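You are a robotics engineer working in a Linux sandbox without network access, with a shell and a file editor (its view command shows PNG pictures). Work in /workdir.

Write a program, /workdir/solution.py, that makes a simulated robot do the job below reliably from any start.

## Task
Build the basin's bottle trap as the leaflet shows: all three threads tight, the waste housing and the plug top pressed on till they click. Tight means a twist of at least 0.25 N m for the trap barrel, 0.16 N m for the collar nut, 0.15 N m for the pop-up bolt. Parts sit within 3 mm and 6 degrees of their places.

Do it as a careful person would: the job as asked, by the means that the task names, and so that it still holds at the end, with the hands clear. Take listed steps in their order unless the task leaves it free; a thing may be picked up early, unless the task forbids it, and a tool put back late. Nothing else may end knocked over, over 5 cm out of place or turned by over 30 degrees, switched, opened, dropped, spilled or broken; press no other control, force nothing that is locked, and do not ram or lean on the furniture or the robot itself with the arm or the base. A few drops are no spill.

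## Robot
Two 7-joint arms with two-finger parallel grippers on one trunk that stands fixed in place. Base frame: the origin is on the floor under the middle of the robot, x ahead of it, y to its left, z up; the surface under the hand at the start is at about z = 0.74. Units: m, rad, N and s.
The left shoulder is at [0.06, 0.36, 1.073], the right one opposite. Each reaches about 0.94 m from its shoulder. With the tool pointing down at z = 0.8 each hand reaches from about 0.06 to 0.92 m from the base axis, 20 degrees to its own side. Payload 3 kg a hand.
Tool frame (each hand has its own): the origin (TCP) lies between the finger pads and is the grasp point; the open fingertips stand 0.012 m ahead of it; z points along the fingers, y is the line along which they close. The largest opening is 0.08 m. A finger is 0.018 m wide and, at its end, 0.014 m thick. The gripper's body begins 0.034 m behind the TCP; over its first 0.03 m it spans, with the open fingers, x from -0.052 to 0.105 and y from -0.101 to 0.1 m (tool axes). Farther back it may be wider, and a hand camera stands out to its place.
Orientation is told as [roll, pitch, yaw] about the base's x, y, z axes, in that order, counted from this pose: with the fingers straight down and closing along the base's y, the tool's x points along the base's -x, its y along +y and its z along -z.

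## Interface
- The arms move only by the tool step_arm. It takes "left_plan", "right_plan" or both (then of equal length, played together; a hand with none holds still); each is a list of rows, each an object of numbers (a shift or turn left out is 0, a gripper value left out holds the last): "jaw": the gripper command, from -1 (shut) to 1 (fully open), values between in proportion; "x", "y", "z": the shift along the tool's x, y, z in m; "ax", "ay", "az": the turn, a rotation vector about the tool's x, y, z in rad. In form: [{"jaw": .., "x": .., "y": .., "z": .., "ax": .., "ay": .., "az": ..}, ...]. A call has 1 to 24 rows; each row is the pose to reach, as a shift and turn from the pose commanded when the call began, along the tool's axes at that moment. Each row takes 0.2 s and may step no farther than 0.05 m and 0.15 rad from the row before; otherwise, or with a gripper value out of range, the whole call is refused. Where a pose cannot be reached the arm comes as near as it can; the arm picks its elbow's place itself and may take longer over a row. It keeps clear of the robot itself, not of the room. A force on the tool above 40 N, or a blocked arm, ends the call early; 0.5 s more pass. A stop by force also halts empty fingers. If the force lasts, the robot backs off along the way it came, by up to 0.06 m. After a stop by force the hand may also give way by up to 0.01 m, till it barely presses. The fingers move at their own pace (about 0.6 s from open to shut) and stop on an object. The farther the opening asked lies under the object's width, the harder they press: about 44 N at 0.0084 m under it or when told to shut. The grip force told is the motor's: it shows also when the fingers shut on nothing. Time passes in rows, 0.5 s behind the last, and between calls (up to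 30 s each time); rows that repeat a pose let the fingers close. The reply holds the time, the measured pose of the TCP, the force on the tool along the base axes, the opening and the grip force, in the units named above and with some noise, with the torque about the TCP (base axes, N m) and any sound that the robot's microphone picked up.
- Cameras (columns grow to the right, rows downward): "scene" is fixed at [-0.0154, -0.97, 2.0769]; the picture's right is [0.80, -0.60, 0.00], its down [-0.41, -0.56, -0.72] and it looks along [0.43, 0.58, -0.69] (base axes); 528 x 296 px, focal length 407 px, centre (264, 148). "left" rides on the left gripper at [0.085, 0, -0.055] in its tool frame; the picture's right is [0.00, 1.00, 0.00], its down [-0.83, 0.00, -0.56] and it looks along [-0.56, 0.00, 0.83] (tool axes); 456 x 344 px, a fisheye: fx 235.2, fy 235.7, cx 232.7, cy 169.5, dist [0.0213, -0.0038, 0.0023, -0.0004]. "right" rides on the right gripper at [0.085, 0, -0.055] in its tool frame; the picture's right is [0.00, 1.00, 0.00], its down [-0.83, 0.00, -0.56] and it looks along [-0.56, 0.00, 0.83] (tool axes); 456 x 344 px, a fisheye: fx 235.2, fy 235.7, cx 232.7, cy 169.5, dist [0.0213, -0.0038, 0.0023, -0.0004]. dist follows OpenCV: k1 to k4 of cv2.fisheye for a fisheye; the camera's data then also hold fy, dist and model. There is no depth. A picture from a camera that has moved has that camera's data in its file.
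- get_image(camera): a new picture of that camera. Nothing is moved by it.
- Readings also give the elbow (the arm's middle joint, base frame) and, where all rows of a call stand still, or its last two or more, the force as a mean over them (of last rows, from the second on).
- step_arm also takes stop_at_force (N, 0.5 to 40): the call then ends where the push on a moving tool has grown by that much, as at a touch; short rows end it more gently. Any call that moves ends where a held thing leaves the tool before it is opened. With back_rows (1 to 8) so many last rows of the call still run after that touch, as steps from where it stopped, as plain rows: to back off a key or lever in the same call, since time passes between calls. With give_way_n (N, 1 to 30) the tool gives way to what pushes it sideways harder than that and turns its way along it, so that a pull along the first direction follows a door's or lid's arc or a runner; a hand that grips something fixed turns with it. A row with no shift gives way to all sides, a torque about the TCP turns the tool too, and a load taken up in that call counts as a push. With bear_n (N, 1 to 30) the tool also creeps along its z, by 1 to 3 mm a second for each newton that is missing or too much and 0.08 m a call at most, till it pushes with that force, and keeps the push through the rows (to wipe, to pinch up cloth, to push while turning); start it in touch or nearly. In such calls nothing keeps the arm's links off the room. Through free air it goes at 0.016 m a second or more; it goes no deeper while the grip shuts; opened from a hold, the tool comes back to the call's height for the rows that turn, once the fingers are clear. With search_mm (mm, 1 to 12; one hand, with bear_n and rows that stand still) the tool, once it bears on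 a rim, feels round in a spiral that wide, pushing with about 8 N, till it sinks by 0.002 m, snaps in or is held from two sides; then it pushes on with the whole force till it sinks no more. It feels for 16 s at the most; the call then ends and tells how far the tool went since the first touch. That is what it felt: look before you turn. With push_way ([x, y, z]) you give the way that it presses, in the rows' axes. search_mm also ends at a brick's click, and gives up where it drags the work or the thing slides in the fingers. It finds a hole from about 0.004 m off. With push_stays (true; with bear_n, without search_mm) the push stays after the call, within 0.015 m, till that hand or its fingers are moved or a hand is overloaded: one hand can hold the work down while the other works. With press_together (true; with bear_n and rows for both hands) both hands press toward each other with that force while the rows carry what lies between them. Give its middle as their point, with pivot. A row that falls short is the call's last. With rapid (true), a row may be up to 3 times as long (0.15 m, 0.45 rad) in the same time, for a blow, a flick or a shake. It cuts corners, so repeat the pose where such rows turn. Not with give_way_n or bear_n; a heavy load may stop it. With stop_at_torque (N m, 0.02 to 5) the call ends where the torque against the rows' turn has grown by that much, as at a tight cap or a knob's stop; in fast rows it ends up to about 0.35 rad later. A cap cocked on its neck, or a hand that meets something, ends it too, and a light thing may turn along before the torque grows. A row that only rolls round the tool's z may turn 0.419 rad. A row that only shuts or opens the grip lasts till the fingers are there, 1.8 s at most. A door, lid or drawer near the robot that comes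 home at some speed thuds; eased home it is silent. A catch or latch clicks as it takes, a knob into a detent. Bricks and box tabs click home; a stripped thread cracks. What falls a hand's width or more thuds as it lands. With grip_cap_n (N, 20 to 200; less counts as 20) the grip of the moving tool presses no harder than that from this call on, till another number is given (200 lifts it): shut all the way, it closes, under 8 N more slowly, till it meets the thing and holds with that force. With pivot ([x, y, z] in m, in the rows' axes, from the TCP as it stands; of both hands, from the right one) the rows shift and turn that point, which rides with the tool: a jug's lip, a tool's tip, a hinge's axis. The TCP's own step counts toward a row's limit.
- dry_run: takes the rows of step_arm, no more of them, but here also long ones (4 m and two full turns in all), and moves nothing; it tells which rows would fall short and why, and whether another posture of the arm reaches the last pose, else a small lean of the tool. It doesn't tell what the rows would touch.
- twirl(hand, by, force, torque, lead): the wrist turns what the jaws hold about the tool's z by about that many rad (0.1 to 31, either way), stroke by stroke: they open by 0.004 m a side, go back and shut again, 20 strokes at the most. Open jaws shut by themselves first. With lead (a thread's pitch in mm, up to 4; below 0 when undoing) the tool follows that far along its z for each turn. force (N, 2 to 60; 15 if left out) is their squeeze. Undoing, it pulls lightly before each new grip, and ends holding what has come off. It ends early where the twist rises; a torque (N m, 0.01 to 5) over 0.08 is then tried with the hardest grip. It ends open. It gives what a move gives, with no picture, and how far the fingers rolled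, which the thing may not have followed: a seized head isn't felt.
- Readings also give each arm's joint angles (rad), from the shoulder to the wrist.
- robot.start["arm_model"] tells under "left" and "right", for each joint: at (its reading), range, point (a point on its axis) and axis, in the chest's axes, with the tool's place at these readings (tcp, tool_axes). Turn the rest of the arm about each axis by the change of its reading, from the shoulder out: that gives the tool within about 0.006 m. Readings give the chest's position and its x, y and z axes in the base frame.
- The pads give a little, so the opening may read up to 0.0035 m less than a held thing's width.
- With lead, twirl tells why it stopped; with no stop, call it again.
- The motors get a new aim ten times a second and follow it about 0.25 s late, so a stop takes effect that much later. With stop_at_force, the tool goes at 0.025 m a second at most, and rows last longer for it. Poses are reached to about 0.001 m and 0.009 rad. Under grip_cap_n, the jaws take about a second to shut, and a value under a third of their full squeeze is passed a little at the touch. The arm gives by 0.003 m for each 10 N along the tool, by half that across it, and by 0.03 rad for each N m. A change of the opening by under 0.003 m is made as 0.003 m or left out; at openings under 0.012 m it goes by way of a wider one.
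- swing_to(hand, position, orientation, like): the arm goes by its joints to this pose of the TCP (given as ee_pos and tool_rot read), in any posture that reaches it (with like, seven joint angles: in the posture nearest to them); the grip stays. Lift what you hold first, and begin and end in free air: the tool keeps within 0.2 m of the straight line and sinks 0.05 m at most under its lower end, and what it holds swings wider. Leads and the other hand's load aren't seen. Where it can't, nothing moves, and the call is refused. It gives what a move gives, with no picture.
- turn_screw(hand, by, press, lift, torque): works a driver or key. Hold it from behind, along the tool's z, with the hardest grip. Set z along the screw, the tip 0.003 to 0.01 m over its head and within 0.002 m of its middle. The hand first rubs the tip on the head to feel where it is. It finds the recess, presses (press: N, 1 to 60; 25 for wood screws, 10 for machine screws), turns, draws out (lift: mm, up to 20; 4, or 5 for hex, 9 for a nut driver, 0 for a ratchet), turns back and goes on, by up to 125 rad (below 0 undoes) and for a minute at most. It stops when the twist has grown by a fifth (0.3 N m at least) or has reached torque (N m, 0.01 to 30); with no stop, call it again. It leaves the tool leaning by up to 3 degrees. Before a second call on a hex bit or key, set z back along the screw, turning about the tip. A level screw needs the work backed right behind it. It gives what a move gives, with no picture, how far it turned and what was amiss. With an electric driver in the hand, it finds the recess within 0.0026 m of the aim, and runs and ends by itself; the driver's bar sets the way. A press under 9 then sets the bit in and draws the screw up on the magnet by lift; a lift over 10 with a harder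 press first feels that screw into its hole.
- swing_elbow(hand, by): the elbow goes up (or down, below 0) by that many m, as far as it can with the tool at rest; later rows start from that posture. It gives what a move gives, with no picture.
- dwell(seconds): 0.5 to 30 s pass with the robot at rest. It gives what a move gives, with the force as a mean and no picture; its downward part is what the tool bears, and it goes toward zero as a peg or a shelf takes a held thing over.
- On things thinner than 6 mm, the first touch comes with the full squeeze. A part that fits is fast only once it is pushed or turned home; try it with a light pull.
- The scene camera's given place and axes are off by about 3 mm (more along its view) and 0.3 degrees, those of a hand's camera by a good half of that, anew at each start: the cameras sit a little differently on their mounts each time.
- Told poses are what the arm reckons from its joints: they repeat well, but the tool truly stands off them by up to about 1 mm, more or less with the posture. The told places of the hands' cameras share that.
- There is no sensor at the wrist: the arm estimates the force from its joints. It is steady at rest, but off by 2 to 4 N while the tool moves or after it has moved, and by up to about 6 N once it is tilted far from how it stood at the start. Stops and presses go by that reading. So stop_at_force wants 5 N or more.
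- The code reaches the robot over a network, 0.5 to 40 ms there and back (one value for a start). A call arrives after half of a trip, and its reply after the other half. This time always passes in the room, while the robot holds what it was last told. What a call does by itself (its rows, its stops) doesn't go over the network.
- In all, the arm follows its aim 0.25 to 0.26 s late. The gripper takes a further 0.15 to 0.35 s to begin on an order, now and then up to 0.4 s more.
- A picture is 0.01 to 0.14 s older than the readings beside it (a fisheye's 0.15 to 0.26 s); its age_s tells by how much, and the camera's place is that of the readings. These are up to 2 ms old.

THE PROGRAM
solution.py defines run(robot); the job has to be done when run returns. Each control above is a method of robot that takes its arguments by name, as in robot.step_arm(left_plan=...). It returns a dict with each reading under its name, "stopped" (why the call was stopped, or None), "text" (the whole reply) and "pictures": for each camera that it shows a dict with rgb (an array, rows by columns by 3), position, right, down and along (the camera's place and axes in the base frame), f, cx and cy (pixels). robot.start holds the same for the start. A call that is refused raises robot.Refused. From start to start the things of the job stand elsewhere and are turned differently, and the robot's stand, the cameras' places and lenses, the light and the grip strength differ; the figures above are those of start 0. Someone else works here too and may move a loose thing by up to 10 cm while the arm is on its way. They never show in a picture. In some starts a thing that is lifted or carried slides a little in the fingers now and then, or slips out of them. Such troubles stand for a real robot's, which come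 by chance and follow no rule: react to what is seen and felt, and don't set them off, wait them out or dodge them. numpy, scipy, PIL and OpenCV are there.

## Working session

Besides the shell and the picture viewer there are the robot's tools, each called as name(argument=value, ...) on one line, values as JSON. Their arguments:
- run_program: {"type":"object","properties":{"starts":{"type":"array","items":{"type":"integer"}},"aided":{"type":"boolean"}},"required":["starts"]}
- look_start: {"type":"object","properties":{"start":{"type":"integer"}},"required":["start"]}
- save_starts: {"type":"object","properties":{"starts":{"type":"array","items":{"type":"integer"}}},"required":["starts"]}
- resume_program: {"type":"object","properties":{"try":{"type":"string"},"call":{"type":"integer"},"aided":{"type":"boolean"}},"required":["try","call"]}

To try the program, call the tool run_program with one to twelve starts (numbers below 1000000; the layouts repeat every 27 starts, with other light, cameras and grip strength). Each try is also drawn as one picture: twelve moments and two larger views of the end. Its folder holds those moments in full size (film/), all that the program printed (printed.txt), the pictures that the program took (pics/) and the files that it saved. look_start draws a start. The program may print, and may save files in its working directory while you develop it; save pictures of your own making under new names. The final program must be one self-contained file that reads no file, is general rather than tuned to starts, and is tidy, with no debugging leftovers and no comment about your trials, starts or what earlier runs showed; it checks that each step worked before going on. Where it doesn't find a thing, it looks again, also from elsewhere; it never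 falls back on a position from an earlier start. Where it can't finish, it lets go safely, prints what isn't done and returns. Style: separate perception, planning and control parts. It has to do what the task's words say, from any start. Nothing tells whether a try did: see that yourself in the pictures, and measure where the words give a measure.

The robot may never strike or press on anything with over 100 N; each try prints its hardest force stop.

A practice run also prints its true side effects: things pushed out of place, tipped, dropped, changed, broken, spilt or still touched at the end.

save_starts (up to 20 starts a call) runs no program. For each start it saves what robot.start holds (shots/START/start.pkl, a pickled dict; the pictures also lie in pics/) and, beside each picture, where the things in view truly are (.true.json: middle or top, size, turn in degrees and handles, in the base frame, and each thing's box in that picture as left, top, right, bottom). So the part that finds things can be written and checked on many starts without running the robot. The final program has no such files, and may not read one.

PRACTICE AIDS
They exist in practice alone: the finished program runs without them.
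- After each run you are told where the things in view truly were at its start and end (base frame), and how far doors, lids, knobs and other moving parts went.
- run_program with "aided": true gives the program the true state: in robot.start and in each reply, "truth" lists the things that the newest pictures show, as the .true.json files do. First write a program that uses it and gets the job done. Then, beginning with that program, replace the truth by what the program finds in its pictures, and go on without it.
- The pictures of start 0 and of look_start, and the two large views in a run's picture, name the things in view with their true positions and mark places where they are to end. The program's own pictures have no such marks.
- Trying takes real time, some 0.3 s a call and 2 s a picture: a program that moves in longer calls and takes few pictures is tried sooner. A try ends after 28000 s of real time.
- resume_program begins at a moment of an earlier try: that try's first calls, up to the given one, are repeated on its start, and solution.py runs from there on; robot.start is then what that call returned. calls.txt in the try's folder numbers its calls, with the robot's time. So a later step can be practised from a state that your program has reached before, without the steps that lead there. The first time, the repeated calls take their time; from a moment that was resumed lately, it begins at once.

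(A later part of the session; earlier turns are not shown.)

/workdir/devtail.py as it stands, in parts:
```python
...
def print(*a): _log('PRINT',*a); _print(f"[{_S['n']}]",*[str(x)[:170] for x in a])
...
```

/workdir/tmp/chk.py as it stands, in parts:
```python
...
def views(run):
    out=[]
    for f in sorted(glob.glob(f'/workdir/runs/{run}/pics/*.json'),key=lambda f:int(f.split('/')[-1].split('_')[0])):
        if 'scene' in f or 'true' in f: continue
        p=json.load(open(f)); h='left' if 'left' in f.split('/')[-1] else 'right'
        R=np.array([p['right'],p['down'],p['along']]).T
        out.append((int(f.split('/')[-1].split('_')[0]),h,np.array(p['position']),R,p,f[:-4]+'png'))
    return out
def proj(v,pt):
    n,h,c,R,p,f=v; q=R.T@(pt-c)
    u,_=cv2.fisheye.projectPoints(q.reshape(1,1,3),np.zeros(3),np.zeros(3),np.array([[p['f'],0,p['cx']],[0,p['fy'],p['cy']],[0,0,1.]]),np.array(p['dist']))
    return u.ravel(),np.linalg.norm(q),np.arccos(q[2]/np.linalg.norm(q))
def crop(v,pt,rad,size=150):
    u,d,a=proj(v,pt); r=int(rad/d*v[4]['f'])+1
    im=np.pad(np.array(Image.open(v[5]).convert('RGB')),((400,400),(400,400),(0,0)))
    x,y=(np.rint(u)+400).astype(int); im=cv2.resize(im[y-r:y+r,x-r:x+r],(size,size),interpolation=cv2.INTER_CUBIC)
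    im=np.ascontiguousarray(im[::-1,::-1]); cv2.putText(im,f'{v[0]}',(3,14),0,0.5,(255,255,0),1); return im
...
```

run_program(starts=[540,541,542,543,544,545,546,547,548,549,550,551])

```text
start 540: the program ran to its end; ended at 1410 s after 917 calls; force stops 0; side effects: none; picture: runs/077_start540/film.png
truly, at the start (base frame, m): hair sieve middle [0.623, 0.103, 0.777], turned -169.0 degrees; base seal middle [0.672, 0.205, 0.759], turned -90.0 degrees; dip tube middle [0.842, 0.393, 0.797], turned -134.0 degrees; tube washer middle [0.708, 0.365, 0.751], turned 75.0 degrees; waste gasket middle [0.672, -0.155, 0.76], turned -90.0 degrees; strainer flange middle [0.652, -0.299, 0.757], turned 88.0 degrees; trap barrel middle [0.788, 0.154, 0.772], turned 26.0 degrees; collar nut middle [0.64, -0.006, 0.758], turned -40.0 degrees; waste housing middle [0.824, -0.115, 0.769], turned -34.0 degrees; pop-up bolt middle [0.84, -0.322, 0.751], turned 157.0 degrees; plug top middle [0.733, -0.058, 0.758], turned -174.0 degrees; trap base middle [0.74, 0.07, 0.776], turned -90.0 degrees; grey draining board middle [0.74, 0.07, 0.755], turned -90.0 degrees
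truly, at the end (base frame, m): base seal middle [0.74, 0.07, 0.792], turned 9.0 degrees; dip tube middle [0.741, 0.069, 0.859], turned -57.0 degrees; waste gasket middle [0.741, 0.069, 0.933], turned -123.0 degrees; strainer flange middle [0.741, 0.069, 0.931], turned -156.0 degrees; trap barrel middle [0.733, 0.054, 0.831], turned -117.0 degrees; collar nut middle [0.741, 0.07, 0.867], turned 67.0 degrees; waste housing middle [0.741, 0.069, 0.913], turned -67.0 degrees; pop-up bolt middle [0.74, 0.069, 0.941], turned -66.0 degrees; plug top middle [0.74, 0.069, 0.971], turned -173.0 degrees
While fitting the barrel: swing_to was refused: it found no way there; nothing moved
The barrel is tight with a twist of 0.49 N m
The nut is tight with a twist of 0.36 N m
The bolt is tight with a twist of 0.20 N m
The trap is built

start 541: the program ran to its end; ended at 1428 s after 894 calls; force stops 0; side effects: none; picture: runs/077_start541/film.png
truly, at the start (base frame, m): hair sieve middle [0.774, 0.078, 0.777], turned 88.0 degrees; base seal middle [0.672, 0.105, 0.759], turned -90.0 degrees; dip tube middle [0.688, 0.297, 0.797], turned -105.0 degrees; tube washer middle [0.848, 0.179, 0.751], turned -153.0 degrees; waste gasket middle [0.672, -0.255, 0.76], turned -90.0 degrees; strainer flange middle [0.769, -0.223, 0.757], turned -112.0 degrees; trap barrel middle [0.752, 0.177, 0.772], turned -91.0 degrees; collar nut middle [0.812, -0.118, 0.758], turned 125.0 degrees; waste housing middle [0.618, 0.001, 0.769], turned -108.0 degrees; pop-up bolt middle [0.734, -0.12, 0.759], turned 15.0 degrees; plug top middle [0.804, -0.411, 0.755], turned 15.0 degrees; trap base middle [0.74, -0.03, 0.776], turned -90.0 degrees; grey draining board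 middle [0.74, -0.03, 0.755], turned -90.0 degrees
truly, at the end (base frame, m): base seal middle [0.74, -0.03, 0.792], turned -106.0 degrees; dip tube middle [0.74, -0.03, 0.859], turned -40.0 degrees; waste gasket middle [0.739, -0.03, 0.933], turned -118.0 degrees; strainer flange middle [0.739, -0.031, 0.931], turned -140.0 degrees; trap barrel middle [0.738, -0.013, 0.831], turned 98.0 degrees; collar nut middle [0.74, -0.03, 0.867], turned 101.0 degrees; waste housing middle [0.74, -0.03, 0.913], turned -141.0 degrees; pop-up bolt middle [0.74, -0.03, 0.941], turned 109.0 degrees; plug top middle [0.74, -0.03, 0.971], turned 48.0 degrees
The barrel is tight with a twist of 0.34 N m
The nut is tight with a twist of 0.33 N m
The bolt is tight with a twist of 0.22 N m
The trap is built

start 542: the program ran to its end; ended at 1410 s after 893 calls; force stops 0; side effects: none; picture: runs/077_start542/film.png
truly, at the start (base frame, m): hair sieve middle [0.666, -0.069, 0.777], turned 59.0 degrees; base seal middle [0.672, 0.105, 0.759], turned -90.0 degrees; dip tube middle [0.797, 0.175, 0.797], turned 73.0 degrees; tube washer middle [0.817, -0.04, 0.751], turned 170.0 degrees; waste gasket middle [0.672, -0.255, 0.76], turned -90.0 degrees; strainer flange middle [0.771, -0.279, 0.757], turned 0.0 degrees; trap barrel middle [0.608, 0.266, 0.768], turned -28.0 degrees; collar nut middle [0.604, -0.402, 0.755], turned -91.0 degrees; waste housing middle [0.811, 0.096, 0.769], turned 107.0 degrees; pop-up bolt middle [0.723, -0.374, 0.759], turned 70.0 degrees; plug top middle [0.849, -0.385, 0.758], turned -70.0 degrees; trap base middle [0.74, -0.03, 0.776], turned -90.0 degrees; grey draining board middle [0.74, -0.03, 0.755], turned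 -90.0 degrees
truly, at the end (base frame, m): base seal middle [0.741, -0.029, 0.792], turned 25.0 degrees; dip tube middle [0.741, -0.029, 0.859], turned -141.0 degrees; waste gasket middle [0.741, -0.029, 0.933], turned -112.0 degrees; strainer flange middle [0.741, -0.029, 0.931], turned -23.0 degrees; trap barrel middle [0.734, -0.013, 0.831], turned 112.0 degrees; collar nut middle [0.741, -0.029, 0.867], turned 96.0 degrees; waste housing middle [0.741, -0.029, 0.913], turned 80.0 degrees; pop-up bolt middle [0.741, -0.029, 0.941], turned -29.0 degrees; plug top middle [0.741, -0.029, 0.971], turned -72.0 degrees
While fitting the barrel: the barrel is not where it was
The barrel is tight with a twist of 0.41 N m
The nut is tight with a twist of 0.23 N m
The bolt is tight with a twist of 0.20 N m
The trap is built

start 543: the program ran to its end; ended at 1397 s after 914 calls; force stops 0; side effects: none; picture: runs/077_start543/film.png
truly, at the start (base frame, m): hair sieve middle [0.63, 0.068, 0.777], turned 12.0 degrees; base seal middle [0.672, 0.205, 0.759], turned -90.0 degrees; dip tube middle [0.837, 0.353, 0.797], turned -118.0 degrees; tube washer middle [0.712, 0.263, 0.751], turned -17.0 degrees; waste gasket middle [0.672, -0.155, 0.76], turned -90.0 degrees; strainer flange middle [0.754, -0.098, 0.757], turned 95.0 degrees; trap barrel middle [0.818, 0.174, 0.772], turned -21.0 degrees; collar nut middle [0.814, -0.185, 0.758], turned -60.0 degrees; waste housing middle [0.819, 0.081, 0.769], turned -91.0 degrees; pop-up bolt middle [0.623, -0.294, 0.759], turned 65.0 degrees; plug top middle [0.79, -0.272, 0.758], turned 103.0 degrees; trap base middle [0.74, 0.07, 0.776], turned -90.0 degrees; grey draining board middle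 [0.74, 0.07, 0.755], turned -90.0 degrees
truly, at the end (base frame, m): base seal middle [0.741, 0.069, 0.792], turned 160.0 degrees; dip tube middle [0.741, 0.069, 0.859], turned 34.0 degrees; waste gasket middle [0.74, 0.069, 0.933], turned -117.0 degrees; strainer flange middle [0.74, 0.069, 0.931], turned 114.0 degrees; trap barrel middle [0.733, 0.054, 0.831], turned -119.0 degrees; collar nut middle [0.741, 0.07, 0.867], turned 157.0 degrees; waste housing middle [0.741, 0.069, 0.913], turned -117.0 degrees; pop-up bolt middle [0.741, 0.069, 0.941], turned -88.0 degrees; plug top middle [0.741, 0.069, 0.971], turned 151.0 degrees
While fitting the barrel: the left arm fell short of its aim
The barrel is tight with a twist of 0.50 N m
The nut is tight with a twist of 0.24 N m
The bolt is tight with a twist of 0.28 N m
The trap is built

start 544: the program ran to its end; ended at 1355 s after 856 calls; force stops 0; side effects: none; picture: runs/077_start544/film.png
truly, at the start (base frame, m): hair sieve middle [0.729, 0.323, 0.777], turned -135.0 degrees; base seal middle [0.672, 0.105, 0.759], turned -90.0 degrees; dip tube middle [0.726, 0.04, 0.797], turned -122.0 degrees; tube washer middle [0.864, 0.28, 0.751], turned 57.0 degrees; waste gasket middle [0.672, -0.255, 0.76], turned -90.0 degrees; strainer flange middle [0.794, -0.293, 0.757], turned 2.0 degrees; trap barrel middle [0.758, 0.205, 0.772], turned 98.0 degrees; collar nut middle [0.725, -0.156, 0.758], turned 46.0 degrees; waste housing middle [0.802, 0.053, 0.769], turned 167.0 degrees; pop-up bolt middle [0.889, -0.323, 0.751], turned -120.0 degrees; plug top middle [0.749, -0.388, 0.758], turned -79.0 degrees; trap base middle [0.74, -0.03, 0.776], turned -90.0 degrees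; grey draining board middle [0.74, -0.03, 0.755], turned -90.0 degrees
truly, at the end (base frame, m): base seal middle [0.74, -0.029, 0.792], turned 139.0 degrees; dip tube middle [0.741, -0.029, 0.859], turned 75.0 degrees; waste gasket middle [0.741, -0.029, 0.933], turned -117.0 degrees; strainer flange middle [0.741, -0.029, 0.931], turned -25.0 degrees; trap barrel middle [0.735, -0.046, 0.831], turned -110.0 degrees; collar nut middle [0.741, -0.03, 0.867], turned -60.0 degrees; waste housing middle [0.741, -0.029, 0.913], turned 141.0 degrees; pop-up bolt middle [0.741, -0.029, 0.941], turned -78.0 degrees; plug top middle [0.741, -0.029, 0.971], turned -85.0 degrees
The barrel is tight with a twist of 0.36 N m
The nut is tight with a twist of 0.22 N m
The bolt is tight with a twist of 0.23 N m
The trap is built

start 545: the program ran to its end; ended at 1304 s after 838 calls; force stops 0; side effects: none; picture: runs/077_start545/film.png
truly, at the start (base frame, m): hair sieve middle [0.83, -0.01, 0.777], turned -53.0 degrees; base seal middle [0.672, 0.105, 0.759], turned -90.0 degrees; dip tube middle [0.76, 0.171, 0.797], turned -178.0 degrees; tube washer middle [0.843, 0.23, 0.751], turned 159.0 degrees; waste gasket middle [0.672, -0.255, 0.76], turned -90.0 degrees; strainer flange middle [0.804, -0.334, 0.757], turned -164.0 degrees; trap barrel middle [0.634, 0.254, 0.772], turned 113.0 degrees; collar nut middle [0.672, -0.165, 0.758], turned -90.0 degrees; waste housing middle [0.792, -0.13, 0.769], turned 118.0 degrees; pop-up bolt middle [0.738, -0.258, 0.759], turned 30.0 degrees; plug top middle [0.633, -0.082, 0.758], turned 86.0 degrees; trap base middle [0.74, -0.03, 0.776], turned -90.0 degrees; grey draining board middle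 [0.74, -0.03, 0.755], turned -90.0 degrees
truly, at the end (base frame, m): base seal middle [0.741, -0.029, 0.792], turned -61.0 degrees; dip tube middle [0.741, -0.029, 0.859], turned -131.0 degrees; waste gasket middle [0.741, -0.029, 0.933], turned -116.0 degrees; strainer flange middle [0.741, -0.029, 0.931], turned 171.0 degrees; trap barrel middle [0.735, -0.013, 0.831], turned 108.0 degrees; collar nut middle [0.741, -0.03, 0.867], turned 8.0 degrees; waste housing middle [0.741, -0.029, 0.913], turned 94.0 degrees; pop-up bolt middle [0.741, -0.029, 0.941], turned 93.0 degrees; plug top middle [0.741, -0.029, 0.971], turned 91.0 degrees
The barrel is tight with a twist of 0.34 N m
The nut is tight with a twist of 0.41 N m
The bolt is tight with a twist of 0.22 N m
The trap is built

start 546: the program ran to its end; ended at 1382 s after 873 calls; force stops 0; side effects: none; picture: runs/077_start546/film.png
truly, at the start (base frame, m): hair sieve middle [0.867, 0.201, 0.777], turned 169.0 degrees; base seal middle [0.672, 0.105, 0.759], turned -90.0 degrees; dip tube middle [0.719, 0.224, 0.797], turned -17.0 degrees; tube washer middle [0.613, -0.002, 0.751], turned 123.0 degrees; waste gasket middle [0.672, -0.255, 0.76], turned -90.0 degrees; strainer flange middle [0.802, -0.255, 0.757], turned -90.0 degrees; trap barrel middle [0.648, 0.322, 0.772], turned -2.0 degrees; collar nut middle [0.695, -0.163, 0.758], turned -132.0 degrees; waste housing middle [0.615, -0.082, 0.769], turned 79.0 degrees; pop-up bolt middle [0.817, -0.422, 0.751], turned -153.0 degrees; plug top middle [0.772, -0.409, 0.756], turned -102.0 degrees; trap base middle [0.74, -0.03, 0.776], turned -90.0 degrees; grey draining board middle [0.74, -0.03, 0.755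], turned -90.0 degrees
truly, at the end (base frame, m): base seal middle [0.741, -0.031, 0.792], turned -30.0 degrees; dip tube middle [0.741, -0.031, 0.859], turned 15.0 degrees; waste gasket middle [0.741, -0.031, 0.933], turned -113.0 degrees; strainer flange middle [0.741, -0.031, 0.931], turned -115.0 degrees; trap barrel middle [0.739, -0.014, 0.831], turned 98.0 degrees; collar nut middle [0.741, -0.031, 0.867], turned -64.0 degrees; waste housing middle [0.741, -0.031, 0.913], turned 55.0 degrees; pop-up bolt middle [0.741, -0.031, 0.941], turned -78.0 degrees; plug top middle [0.741, -0.031, 0.971], turned -72.0 degrees
The barrel is tight with a twist of 0.47 N m
The nut is tight with a twist of 0.35 N m
The bolt is tight with a twist of 0.23 N m
The trap is built

start 547: the program ran to its end; ended at 1078 s after 599 calls; force stops 0; side effects: none; picture: runs/077_start547/film.png
truly, at the start (base frame, m): hair sieve middle [0.637, 0.0, 0.777], turned -66.0 degrees; base seal middle [0.672, 0.155, 0.759], turned -90.0 degrees; dip tube middle [0.774, 0.129, 0.797], turned -51.0 degrees; tube washer middle [0.743, 0.36, 0.751], turned 114.0 degrees; waste gasket middle [0.672, -0.205, 0.76], turned -90.0 degrees; strainer flange middle [0.789, -0.172, 0.757], turned 176.0 degrees; trap barrel middle [0.62, 0.369, 0.77], turned 153.0 degrees; collar nut middle [0.639, -0.113, 0.758], turned 26.0 degrees; waste housing middle [0.775, -0.067, 0.769], turned 81.0 degrees; pop-up bolt middle [0.706, -0.317, 0.759], turned 85.0 degrees; plug top middle [0.81, -0.326, 0.758], turned -170.0 degrees; trap base middle [0.74, 0.02, 0.776], turned -90.0 degrees; grey draining board middle [0.74, 0.02, 0.755], turned -90.0 degrees
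truly, at the end (base frame, m): base seal middle [0.748, 0.005, 0.801], turned 160.0 degrees; dip tube middle [0.774, 0.129, 0.797], turned -51.0 degrees; tube washer middle [0.743, 0.36, 0.751], turned 114.0 degrees; waste gasket middle [0.672, -0.205, 0.76], turned -90.0 degrees; strainer flange middle [0.789, -0.172, 0.757], turned 176.0 degrees; trap barrel middle [0.775, -0.008, 0.831], turned 15.0 degrees; collar nut middle [0.639, -0.113, 0.758], turned 26.0 degrees; waste housing middle [0.775, -0.067, 0.769], turned 81.0 degrees; pop-up bolt middle [0.705, -0.311, 0.759], turned 96.0 degrees; plug top middle [0.81, -0.326, 0.758], turned -170.0 degrees
While fitting the barrel: stopped in row 6 (left hand): the held thing left the tool; the commanded pose is now the measured one
While fitting the barrel: stopped in row 8 (left hand): the held thing left the tool; the commanded pose is now the measured one
While fitting the barrel: something is in the fingers' way
While fitting the barrel: something is in the fingers' way
While fitting the barrel: something is in the fingers' way
While fitting the barrel: something is in the fingers' way
While fitting the barrel: something is in the fingers' way
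While fitting the barrel: something is in the fingers' way
While fitting the barrel: something is in the fingers' way
While fitting the barrel: the left hand has shut to 0.0000 m, not to 0.0400 m
While fitting the barrel: the left hand has shut to 0.0000 m, not to 0.0400 m
While fitting the barrel: the left hand has shut to 0.0000 m, not to 0.0400 m
Stopping: gave up fitting the barrel
Not done: barrel, tube, washer, nut, housing, gasket, flange, bolt, plug

start 548: the program ran to its end; ended at 1641 s after 1039 calls; force stops 0; side effects: none; picture: runs/077_start548/film.png
truly, at the start (base frame, m): hair sieve middle [0.738, 0.355, 0.774], turned -29.0 degrees; base seal middle [0.672, 0.105, 0.759], turned -90.0 degrees; dip tube middle [0.841, 0.181, 0.797], turned 174.0 degrees; tube washer middle [0.872, 0.235, 0.75], turned 95.0 degrees; waste gasket middle [0.672, -0.255, 0.76], turned -90.0 degrees; strainer flange middle [0.628, -0.379, 0.757], turned -4.0 degrees; trap barrel middle [0.724, 0.199, 0.772], turned 176.0 degrees; collar nut middle [0.735, -0.177, 0.758], turned 104.0 degrees; waste housing middle [0.821, -0.082, 0.769], turned 72.0 degrees; pop-up bolt middle [0.74, -0.089, 0.759], turned -37.0 degrees; plug top middle [0.656, -0.078, 0.758], turned -23.0 degrees; trap base middle [0.74, -0.03, 0.776], turned -90.0 degrees; grey draining board middle [0.74, -0.03, 0.755], turned -90.0 degrees
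truly, at the end (base frame, m): base seal middle [0.74, -0.03, 0.792], turned -47.0 degrees; dip tube middle [0.74, -0.029, 0.859], turned 145.0 degrees; waste gasket middle [0.739, -0.029, 0.933], turned -104.0 degrees; strainer flange middle [0.739, -0.029, 0.931], turned -22.0 degrees; trap barrel middle [0.734, -0.013, 0.831], turned 109.0 degrees; collar nut middle [0.74, -0.03, 0.867], turned 49.0 degrees; waste housing middle [0.739, -0.029, 0.913], turned 54.0 degrees; pop-up bolt middle [0.739, -0.029, 0.941], turned -87.0 degrees; plug top middle [0.739, -0.029, 0.971], turned -23.0 degrees
While fitting the seal: stopped in row 17 (right hand): the held thing left the tool; the commanded pose is now the measured one
The barrel is tight with a twist of 0.35 N m
While fitting the tube: the part does not go down to its place
No view from there: the right hand has no free way
The nut is tight with a twist of 0.30 N m
The bolt is tight with a twist of 0.23 N m
The trap is built

start 549: the program ran to its end; ended at 1382 s after 887 calls; force stops 0; side effects: none; picture: runs/077_start549/film.png
truly, at the start (base frame, m): hair sieve middle [0.883, 0.32, 0.773], turned 166.0 degrees; base seal middle [0.672, 0.105, 0.759], turned -90.0 degrees; dip tube middle [0.767, 0.247, 0.797], turned -178.0 degrees; tube washer middle [0.684, 0.196, 0.751], turned 15.0 degrees; waste gasket middle [0.672, -0.255, 0.76], turned -90.0 degrees; strainer flange middle [0.802, -0.255, 0.757], turned -90.0 degrees; trap barrel middle [0.636, 0.297, 0.771], turned -165.0 degrees; collar nut middle [0.73, -0.187, 0.758], turned 88.0 degrees; waste housing middle [0.618, -0.057, 0.769], turned -25.0 degrees; pop-up bolt middle [0.802, -0.037, 0.759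], turned 45.0 degrees; plug top middle [0.748, -0.388, 0.758], turned 162.0 degrees; trap base middle [0.74, -0.03, 0.776], turned -90.0 degrees; grey draining board middle [0.74, -0.03, 0.755], turned -90.0 degrees
truly, at the end (base frame, m): base seal middle [0.74, -0.031, 0.792], turned -81.0 degrees; dip tube middle [0.74, -0.031, 0.859], turned 171.0 degrees; waste gasket middle [0.739, -0.031, 0.933], turned -116.0 degrees; strainer flange middle [0.74, -0.031, 0.931], turned -117.0 degrees; trap barrel middle [0.736, -0.014, 0.831], turned 103.0 degrees; collar nut middle [0.74, -0.031, 0.867], turned 143.0 degrees; waste housing middle [0.74, -0.031, 0.913], turned -50.0 degrees; pop-up bolt middle [0.74, -0.031, 0.941], turned 110.0 degrees; plug top middle [0.74, -0.031, 0.971], turned 163.0 degrees
The barrel is tight with a twist of 0.40 N m
The nut is tight with a twist of 0.26 N m
The bolt is tight with a twist of 0.26 N m
The trap is built

start 550: the program ran to its end; ended at 1386 s after 897 calls; force stops 0; side effects: none; picture: runs/077_start550/film.png
truly, at the start (base frame, m): hair sieve middle [0.636, 0.022, 0.777], turned -179.0 degrees; base seal middle [0.672, 0.105, 0.759], turned -90.0 degrees; dip tube middle [0.806, 0.067, 0.797], turned -88.0 degrees; tube washer middle [0.837, 0.336, 0.751], turned -126.0 degrees; waste gasket middle [0.672, -0.255, 0.76], turned -90.0 degrees; strainer flange middle [0.823, -0.225, 0.757], turned -114.0 degrees; trap barrel middle [0.838, 0.203, 0.772], turned -169.0 degrees; collar nut middle [0.602, -0.144, 0.756], turned -90.0 degrees; waste housing middle [0.746, -0.139, 0.769], turned -73.0 degrees; pop-up bolt middle [0.721, -0.392, 0.759], turned 69.0 degrees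; plug top middle [0.829, -0.412, 0.755], turned -179.0 degrees; trap base middle [0.74, -0.03, 0.776], turned -90.0 degrees; grey draining board middle [0.74, -0.03, 0.755], turned -90.0 degrees
truly, at the end (base frame, m): base seal middle [0.741, -0.03, 0.792], turned -74.0 degrees; dip tube middle [0.74, -0.03, 0.859], turned -18.0 degrees; waste gasket middle [0.74, -0.03, 0.933], turned -121.0 degrees; strainer flange middle [0.74, -0.03, 0.931], turned -146.0 degrees; trap barrel middle [0.736, -0.014, 0.831], turned 105.0 degrees; collar nut middle [0.74, -0.03, 0.867], turned 5.0 degrees; waste housing middle [0.74, -0.03, 0.913], turned -105.0 degrees; pop-up bolt middle [0.74, -0.03, 0.941], turned -43.0 degrees; plug top middle [0.74, -0.03, 0.971], turned -151.0 degrees
The barrel is tight with a twist of 0.36 N m
The nut is tight with a twist of 0.33 N m
The bolt is tight with a twist of 0.20 N m
The trap is built

start 551: the program ran to its end; ended at 1417 s after 893 calls; force stops 0; side effects: none; picture: runs/077_start551/film.png
truly, at the start (base frame, m): hair sieve middle [0.747, 0.27, 0.777], turned 23.0 degrees; base seal middle [0.672, 0.105, 0.759], turned -90.0 degrees; dip tube middle [0.765, 0.402, 0.756], turned 179.0 degrees; tube washer middle [0.766, 0.171, 0.751], turned 87.0 degrees; waste gasket middle [0.672, -0.255, 0.76], turned -90.0 degrees; strainer flange middle [0.779, -0.261, 0.757], turned 62.0 degrees; trap barrel middle [0.877, 0.276, 0.77], turned 36.0 degrees; collar nut middle [0.641, -0.009, 0.758], turned 72.0 degrees; waste housing middle [0.751, -0.163, 0.769], turned -109.0 degrees; pop-up bolt middle [0.678, -0.149, 0.759], turned 106.0 degrees; plug top middle [0.815, -0.36, 0.758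], turned -166.0 degrees; trap base middle [0.74, -0.03, 0.776], turned -90.0 degrees; grey draining board middle [0.74, -0.03, 0.755], turned -90.0 degrees
truly, at the end (base frame, m): base seal middle [0.739, -0.029, 0.792], turned 1.0 degrees; dip tube middle [0.739, -0.029, 0.859], turned -151.0 degrees; waste gasket middle [0.739, -0.03, 0.933], turned -113.0 degrees; strainer flange middle [0.739, -0.03, 0.931], turned 41.0 degrees; trap barrel middle [0.735, -0.013, 0.831], turned 106.0 degrees; collar nut middle [0.74, -0.029, 0.867], turned -117.0 degrees; waste housing middle [0.739, -0.029, 0.913], turned -133.0 degrees; pop-up bolt middle [0.739, -0.029, 0.941], turned -74.0 degrees; plug top middle [0.739, -0.029, 0.971], turned -170.0 degrees
The barrel is tight with a twist of 0.39 N m
The nut is tight with a twist of 0.33 N m
While fitting the flange: something is in the fingers' way
The bolt is tight with a twist of 0.21 N m
The trap is built
```

```bash
cd /workdir; cmp solution.py tmp/solution_077.py && echo same; cat tmp/chk2.py; ls runs/077_start547 runs/077_start547/film; ls runs/077_start547/pics | wc -l
```

```text
same
import sys; sys.path.insert(0,'/workdir/tmp')
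from chk import *
batch=sys.argv[1]
AX={0:(.74,.07),3:(.74,.07),12:(.74,.07),14:(.74,.07),22:(.74,.07),7:(.74,.02),15:(.79,-.03),17:(.79,-.03),19:(.79,.07)}
ims=[]
for d in sorted(glob.glob(f'/workdir/runs/{batch}_start*')):
    run=d.split('/')[-1]; s=int(run.split('start')[1]); x,y=AX.get(s%27,(.74,-.03)); V=views(run)
    def near(pt,dm=0.22): 
        for v in V:
            u,dd,an=proj(v,pt)
            if dd<dm and an<0.6: yield v
    pt=np.array([x,y,0.872]); red=[]
    for v in near(pt):
        c=crop(v,pt,0.022).astype(int)[20:]
        if ((c[...,0]>1.8*c[...,1])&(c[...,0]>1.8*c[...,2])&(c[...,0]>70)).mean()>0.04: red.append(v)
    pt2=np.array([x,y,0.79]); S=[v for v in near(pt2,0.2) if v[0]>60 and v[0]<red[0][0]-110]
    lab=lambda im:(cv2.putText(im,str(s),(3,144),0,0.5,(0,255,255),1),im)[1]
    ims+=[lab(crop(S[len(S)//2],pt2,0.045)),lab(crop(red[-3],pt,0.04)),lab(crop(red[-1],pt,0.04))]
sheet(ims,9)
runs/077_start547:
calls.txt
film
film.png
pics
printed.txt
solution.py

runs/077_start547/film:
00_0s.png
01_41s.png
02_93s.png
03_135s.png
04_201s.png
05_256s.png
06_355s.png
07_444s.png
08_629s.png
09_869s.png
10_965s.png
11_1078s.png
262
```

View /workdir/runs/077_start547/film.png

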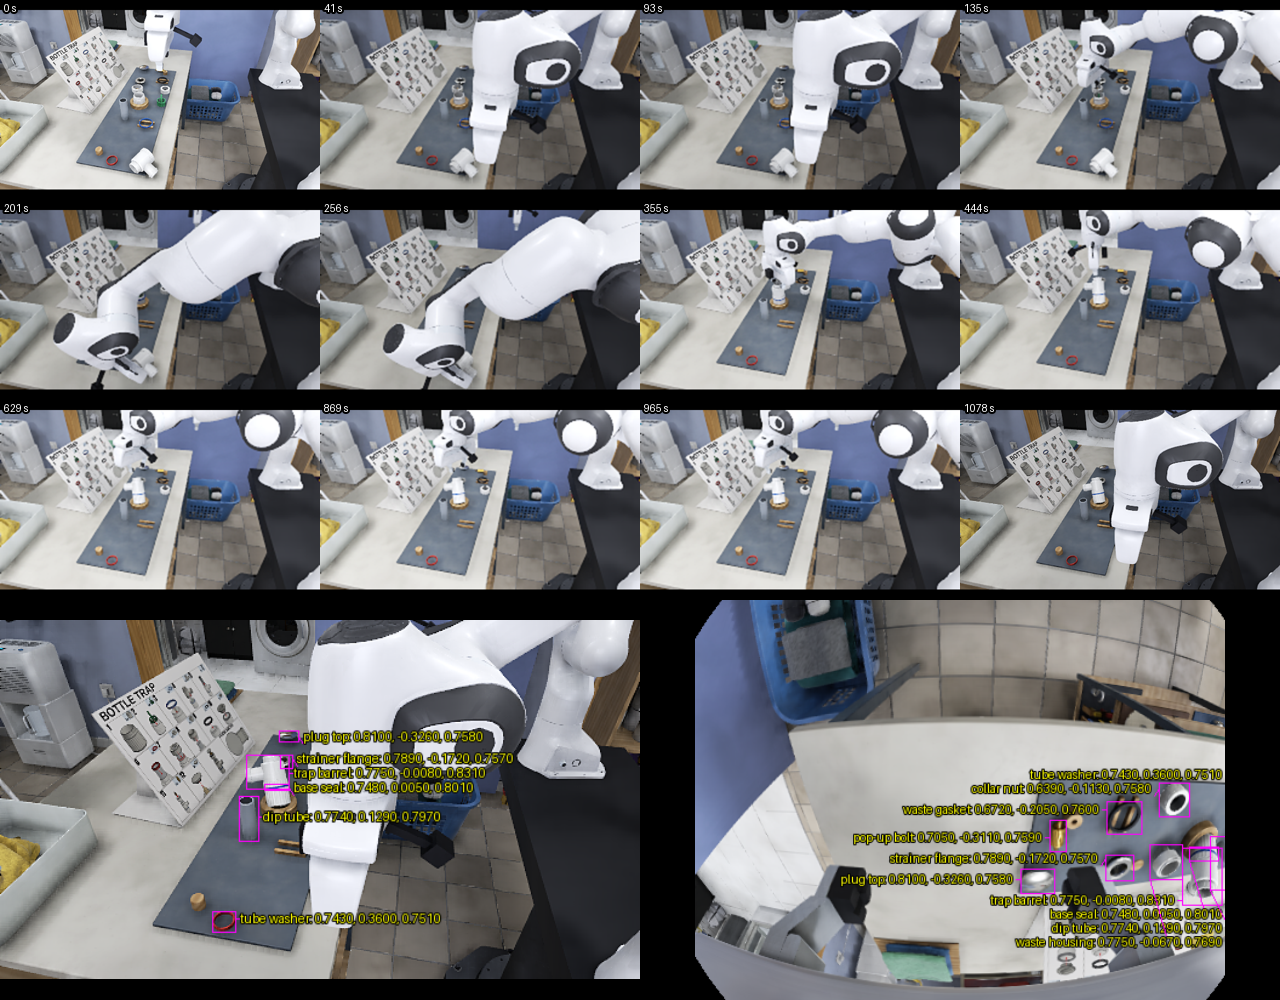

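```bash
cd /workdir && cmp solution.py tmp/solution_077.py && echo same && cat tmp/chk2.py && ls runs | tail -15
```

```text
same
import sys; sys.path.insert(0,'/workdir/tmp')
from chk import *
batch=sys.argv[1]
AX={0:(.74,.07),3:(.74,.07),12:(.74,.07),14:(.74,.07),22:(.74,.07),7:(.74,.02),15:(.79,-.03),17:(.79,-.03),19:(.79,.07)}
ims=[]
for d in sorted(glob.glob(f'/workdir/runs/{batch}_start*')):
    run=d.split('/')[-1]; s=int(run.split('start')[1]); x,y=AX.get(s%27,(.74,-.03)); V=views(run)
    def near(pt,dm=0.22): 
        for v in V:
            u,dd,an=proj(v,pt)
            if dd<dm and an<0.6: yield v
    pt=np.array([x,y,0.872]); red=[]
    for v in near(pt):
        c=crop(v,pt,0.022).astype(int)[20:]
        if ((c[...,0]>1.8*c[...,1])&(c[...,0]>1.8*c[...,2])&(c[...,0]>70)).mean()>0.04: red.append(v)
    pt2=np.array([x,y,0.79]); S=[v for v in near(pt2,0.2) if v[0]>60 and v[0]<red[0][0]-110]
    lab=lambda im:(cv2.putText(im,str(s),(3,144),0,0.5,(0,255,255),1),im)[1]
    ims+=[lab(crop(S[len(S)//2],pt2,0.045)),lab(crop(red[-3],pt,0.04)),lab(crop(red[-1],pt,0.04))]
sheet(ims,9)
075_start531
075_start533
076_start533
077_start540
077_start541
077_start542
077_start543
077_start544
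077_start545
077_start546
077_start547
077_start548
077_start549
077_start550
077_start551
```

```bash
cd /workdir && sed -i "s/run=d.split('\/')\[-1\]; s=int(run.split('start')\[1\]);/run=d.split('\/')[-1]; s=int(run.split('start')[1])\n    if s==547: continue\n    pass;/" tmp/chk2.py && python tmp/chk2.py 077 && echo ok; cat runs/077_start547/printed.txt | head -60
```

```text
While fitting the barrel: stopped in row 6 (left hand): the held thing left the tool; the commanded pose is now the measured one
While fitting the barrel: stopped in row 8 (left hand): the held thing left the tool; the commanded pose is now the measured one
While fitting the barrel: something is in the fingers' way
While fitting the barrel: something is in the fingers' way
While fitting the barrel: something is in the fingers' way
While fitting the barrel: something is in the fingers' way
While fitting the barrel: something is in the fingers' way
While fitting the barrel: something is in the fingers' way
While fitting the barrel: something is in the fingers' way
While fitting the barrel: the left hand has shut to 0.0000 m, not to 0.0400 m
While fitting the barrel: the left hand has shut to 0.0000 m, not to 0.0400 m
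While fitting the barrel: the left hand has shut to 0.0000 m, not to 0.0400 m
Stopping: gave up fitting the barrel
Not done: barrel, tube, washer, nut, housing, gasket, flange, bolt, plugTraceback (most recent call last):
  File "/workdir/tmp/chk2.py", line 20, in <module>
    ims+=[lab(crop(S[len(S)//2],pt2,0.045)),lab(crop(red[-3],pt,0.04)),lab(crop(red[-1],pt,0.04))]
                   ~^^^^^^^^^^^
IndexError: list index out of range
```

```bash
cd /workdir && cat tmp/chk.py; cat tmp/chk2.py; ls runs/077_start540 | head; ls runs/077_start540/pics | wc -l
```

```text
import sys,json,glob,re
exec(open('/workdir/dv.py').read())
from PIL import Image
def views(run):
    out=[]
    for f in sorted(glob.glob(f'/workdir/runs/{run}/pics/*.json'),key=lambda f:int(f.split('/')[-1].split('_')[0])):
        if 'scene' in f or 'true' in f: continue
        p=json.load(open(f)); h='left' if 'left' in f.split('/')[-1] else 'right'
        R=np.array([p['right'],p['down'],p['along']]).T
        out.append((int(f.split('/')[-1].split('_')[0]),h,np.array(p['position']),R,p,f[:-4]+'png'))
    return out
def proj(v,pt):
    n,h,c,R,p,f=v; q=R.T@(pt-c)
    u,_=cv2.fisheye.projectPoints(q.reshape(1,1,3),np.zeros(3),np.zeros(3),np.array([[p['f'],0,p['cx']],[0,p['fy'],p['cy']],[0,0,1.]]),np.array(p['dist']))
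    return u.ravel(),np.linalg.norm(q),np.arccos(q[2]/np.linalg.norm(q))
def crop(v,pt,rad,size=150):
    u,d,a=proj(v,pt); r=int(rad/d*v[4]['f'])+1
    im=np.pad(np.array(Image.open(v[5]).convert('RGB')),((400,400),(400,400),(0,0)))
    x,y=(np.rint(u)+400).astype(int); im=cv2.resize(im[y-r:y+r,x-r:x+r],(size,size),interpolation=cv2.INTER_CUBIC)
    im=np.ascontiguousarray(im[::-1,::-1]); cv2.putText(im,f'{v[0]}',(3,14),0,0.5,(255,255,0),1); return im
if __name__=='__main__':
    run=sys.argv[1]; x,y=map(float,sys.argv[2:4]); a,b=map(int,sys.argv[4:6]); z=float(sys.argv[6])
    pt=np.array([x,y,z]); ims=[]
    for v in views(run):
        if a<=v[0]<=b:
            u,d,an=proj(v,pt)
            if d<0.22 and an<0.6: ims.append(crop(v,pt,0.045))
    print(len(ims)); sheet(ims,8)
import sys; sys.path.insert(0,'/workdir/tmp')
from chk import *
batch=sys.argv[1]
AX={0:(.74,.07),3:(.74,.07),12:(.74,.07),14:(.74,.07),22:(.74,.07),7:(.74,.02),15:(.79,-.03),17:(.79,-.03),19:(.79,.07)}
ims=[]
for d in sorted(glob.glob(f'/workdir/runs/{batch}_start*')):
    run=d.split('/')[-1]; s=int(run.split('start')[1])
    if s==547: continue
    pass; x,y=AX.get(s%27,(.74,-.03)); V=views(run)
    def near(pt,dm=0.22): 
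        for v in V:
            u,dd,an=proj(v,pt)
            if dd<dm and an<0.6: yield v
    pt=np.array([x,y,0.872]); red=[]
    for v in near(pt):
        c=crop(v,pt,0.022).astype(int)[20:]
        if ((c[...,0]>1.8*c[...,1])&(c[...,0]>1.8*c[...,2])&(c[...,0]>70)).mean()>0.04: red.append(v)
    pt2=np.array([x,y,0.79]); S=[v for v in near(pt2,0.2) if v[0]>60 and v[0]<red[0][0]-110]
    lab=lambda im:(cv2.putText(im,str(s),(3,144),0,0.5,(0,255,255),1),im)[1]
    ims+=[lab(crop(S[len(S)//2],pt2,0.045)),lab(crop(red[-3],pt,0.04)),lab(crop(red[-1],pt,0.04))]
sheet(ims,9)
calls.txt
film
film.png
pics
printed.txt
solution.py
300
```

```bash
cd /workdir && cat > tmp/chk3.py <<'E'
import sys; sys.path.insert(0,'/workdir/tmp')
from chk import *
batch=sys.argv[1]
AX={0:(.74,.07),3:(.74,.07),12:(.74,.07),14:(.74,.07),22:(.74,.07),7:(.74,.02),15:(.79,-.03),17:(.79,-.03),19:(.79,.07)}
for d in sorted(glob.glob(f'/workdir/runs/{batch}_start*')):
    run=d.split('/')[-1]; s=int(run.split('start')[1])
    x,y=AX.get(s%27,(.74,-.03)); V=views(run)
    pt=np.array([x,y,0.872]); red=[]; al=[]
    for v in V:
        u,dd,an=proj(v,pt)
        if dd<0.22 and an<0.6:
            al.append(v[0])
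            c=crop(v,pt,0.022).astype(int)[20:]
            if ((c[...,0]>1.8*c[...,1])&(c[...,0]>1.8*c[...,2])&(c[...,0]>70)).mean()>0.04: red.append(v[0])
    print(s,'near',al,'\n   red',red)
E
python tmp/chk3.py 077
```

```text
540 near [24, 93, 96, 102, 107, 138, 143, 146, 199, 241, 244, 253, 257, 263, 293, 297, 300, 304, 323, 328, 331, 343, 350, 372, 379, 396, 399, 408, 412, 427, 431, 444, 448, 466, 469, 476, 481, 485, 528, 533, 536, 540, 550, 555, 559, 568, 574, 589, 595, 615, 618, 626, 630, 636, 652, 656, 673, 676, 682, 687, 715, 718, 724, 729, 775, 787, 862, 867, 870, 881, 887, 904, 931, 934, 942, 946] 
   red [444, 448, 466, 469]
541 near [6, 81, 84, 92, 98, 129, 135, 161, 164, 173, 178, 182, 221, 225, 228, 239, 248, 295, 301, 325, 328, 336, 341, 381, 384, 396, 401, 422, 425, 433, 437, 441, 486, 490, 493, 498, 514, 518, 523, 534, 539, 555, 561, 584, 587, 595, 599, 603, 617, 621, 638, 641, 651, 655, 675, 678, 685, 690, 749, 757, 830, 835, 838, 849, 855, 871, 902, 905] 
   red [396, 401, 422, 425]
542 near [5, 88, 103, 106, 112, 117, 150, 156, 210, 213, 223, 228, 232, 279, 284, 287, 300, 308, 330, 337, 340, 345, 348, 351, 354, 357, 361, 380, 384, 395, 401, 424, 428, 440, 444, 469, 472, 479, 483, 489, 529, 533, 536, 541, 552, 556, 559, 571, 576, 591, 597, 616, 619, 625, 630, 634, 650, 654, 673, 676, 685, 689, 706, 709, 714, 718, 769, 778, 853, 859, 866, 870, 886, 910, 913] 
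   red [5, 440, 444, 469, 472]
543 near [24, 105, 108, 115, 120, 148, 152, 192, 195, 214, 218, 221, 233, 237, 242, 286, 290, 293, 298, 307, 311, 315, 327, 335, 370, 377, 395, 398, 407, 411, 428, 431, 445, 449, 470, 473, 481, 486, 493, 540, 544, 547, 551, 560, 565, 568, 579, 584, 600, 606, 624, 627, 634, 638, 642, 656, 660, 676, 679, 686, 690, 712, 715, 721, 725, 773, 787, 859, 874, 880, 902, 944] 
   red [445, 449, 470, 473]
544 near [5, 66, 107, 110, 118, 124, 157, 162, 188, 191, 200, 204, 210, 254, 258, 261, 272, 281, 315, 322, 343, 346, 353, 358, 383, 387, 390, 403, 408, 429, 433, 439, 443, 448, 490, 494, 497, 506, 512, 529, 536, 553, 557, 565, 569, 577, 592, 596, 612, 615, 623, 627, 643, 646, 652, 658, 726, 735, 808, 813, 817, 826, 831, 851, 874, 877] 
   red [403, 408, 429, 433]
545 near [5, 62, 78, 81, 89, 95, 132, 138, 169, 172, 181, 185, 190, 238, 243, 246, 258, 267, 291, 299, 302, 305, 325, 329, 336, 341, 359, 362, 372, 376, 397, 400, 406, 410, 414, 455, 459, 463, 467, 477, 481, 485, 497, 503, 520, 526, 543, 547, 555, 559, 563, 577, 581, 600, 603, 609, 613, 629, 632, 638, 642, 689, 697, 770, 775, 780, 791, 797, 826, 850, 853] 
   red [372, 376, 397, 400]
546 near [6, 92, 95, 101, 107, 137, 142, 172, 175, 191, 195, 200, 237, 241, 244, 256, 266, 324, 331, 349, 352, 360, 365, 393, 397, 410, 414, 433, 436, 442, 447, 452, 495, 500, 503, 507, 518, 523, 526, 537, 541, 560, 566, 590, 593, 600, 604, 608, 621, 625, 643, 646, 654, 658, 675, 678, 683, 689, 735, 743, 818, 825, 829, 837, 843, 858, 890, 893] 
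   red [410, 414, 433, 436]
547 near [5, 25, 81, 84, 92, 96, 128, 133, 192, 196, 205, 210, 216, 259, 263, 267, 279, 297, 300, 305, 308, 311, 315, 318, 323, 334, 338, 341, 345, 348, 351, 355, 361, 371, 374, 378, 381, 384, 388, 391, 396, 405, 408, 411, 419, 422, 425, 429, 433, 443, 446, 449, 452, 455, 458, 462, 466, 475, 478, 481, 487, 490, 493, 497, 501, 512, 515, 518, 521, 524, 527, 530, 535, 546, 549, 552, 556, 559, 563, 566, 570, 580, 583, 586, 591, 594, 597, 600, 604, 615, 619, 622, 626, 629, 632, 635, 639] 
   red []
548 near [5, 153, 156, 163, 169, 200, 203, 207, 234, 237, 246, 250, 255, 290, 294, 297, 305, 314, 370, 377, 399, 402, 474, 499, 502, 520, 523, 530, 535, 581, 584, 597, 601, 621, 624, 631, 635, 639, 680, 685, 688, 692, 710, 714, 718, 730, 734, 750, 757, 774, 777, 786, 790, 794, 807, 811, 826, 829, 835, 839, 857, 860, 866, 870, 912, 921, 992, 996, 1003, 1011, 1017, 1032, 1059, 1062] 
   red [597, 601, 621, 624]
549 near [6, 76, 126, 129, 136, 141, 170, 176, 180, 194, 198, 224, 227, 235, 240, 244, 274, 279, 282, 286, 308, 312, 315, 327, 335, 365, 373, 394, 397, 405, 410, 428, 431, 444, 448, 469, 472, 480, 484, 489, 530, 534, 537, 542, 554, 558, 561, 573, 580, 595, 602, 626, 629, 637, 641, 645, 658, 662, 680, 683, 689, 693, 712, 715, 720, 724, 761, 769, 840, 857, 864, 883, 908, 911] 
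   red [444, 448, 469, 472]
550 near [5, 78, 81, 89, 94, 130, 136, 141, 159, 164, 193, 197, 248, 252, 257, 300, 304, 307, 319, 327, 350, 357, 374, 377, 385, 390, 413, 416, 429, 434, 461, 464, 471, 476, 482, 525, 530, 533, 537, 549, 553, 558, 569, 575, 590, 596, 613, 617, 624, 628, 632, 645, 651, 667, 670, 677, 681, 699, 702, 707, 711, 757, 766, 840, 845, 848, 859, 866, 884] 
   red [429, 434, 461, 464]
551 near [5, 83, 86, 94, 98, 128, 134, 185, 188, 196, 200, 205, 249, 254, 257, 268, 276, 296, 302, 329, 332, 340, 344, 363, 366, 380, 384, 404, 407, 413, 417, 423, 467, 471, 474, 478, 491, 495, 498, 503, 514, 519, 522, 532, 537, 554, 560, 576, 579, 585, 589, 593, 607, 612, 630, 633, 640, 644, 692, 695, 700, 704, 752, 762, 832, 837, 840, 851, 856, 876, 907, 910] 
   red [380, 384, 404, 407]
```

```bash
cd /workdir && sed -i 's/    pt2=np.array/    red=[v for v in red if v[0]>100]\n    pt2=np.array/' tmp/chk2.py && python tmp/chk2.py 077 && echo ok
```

```text
ok
```

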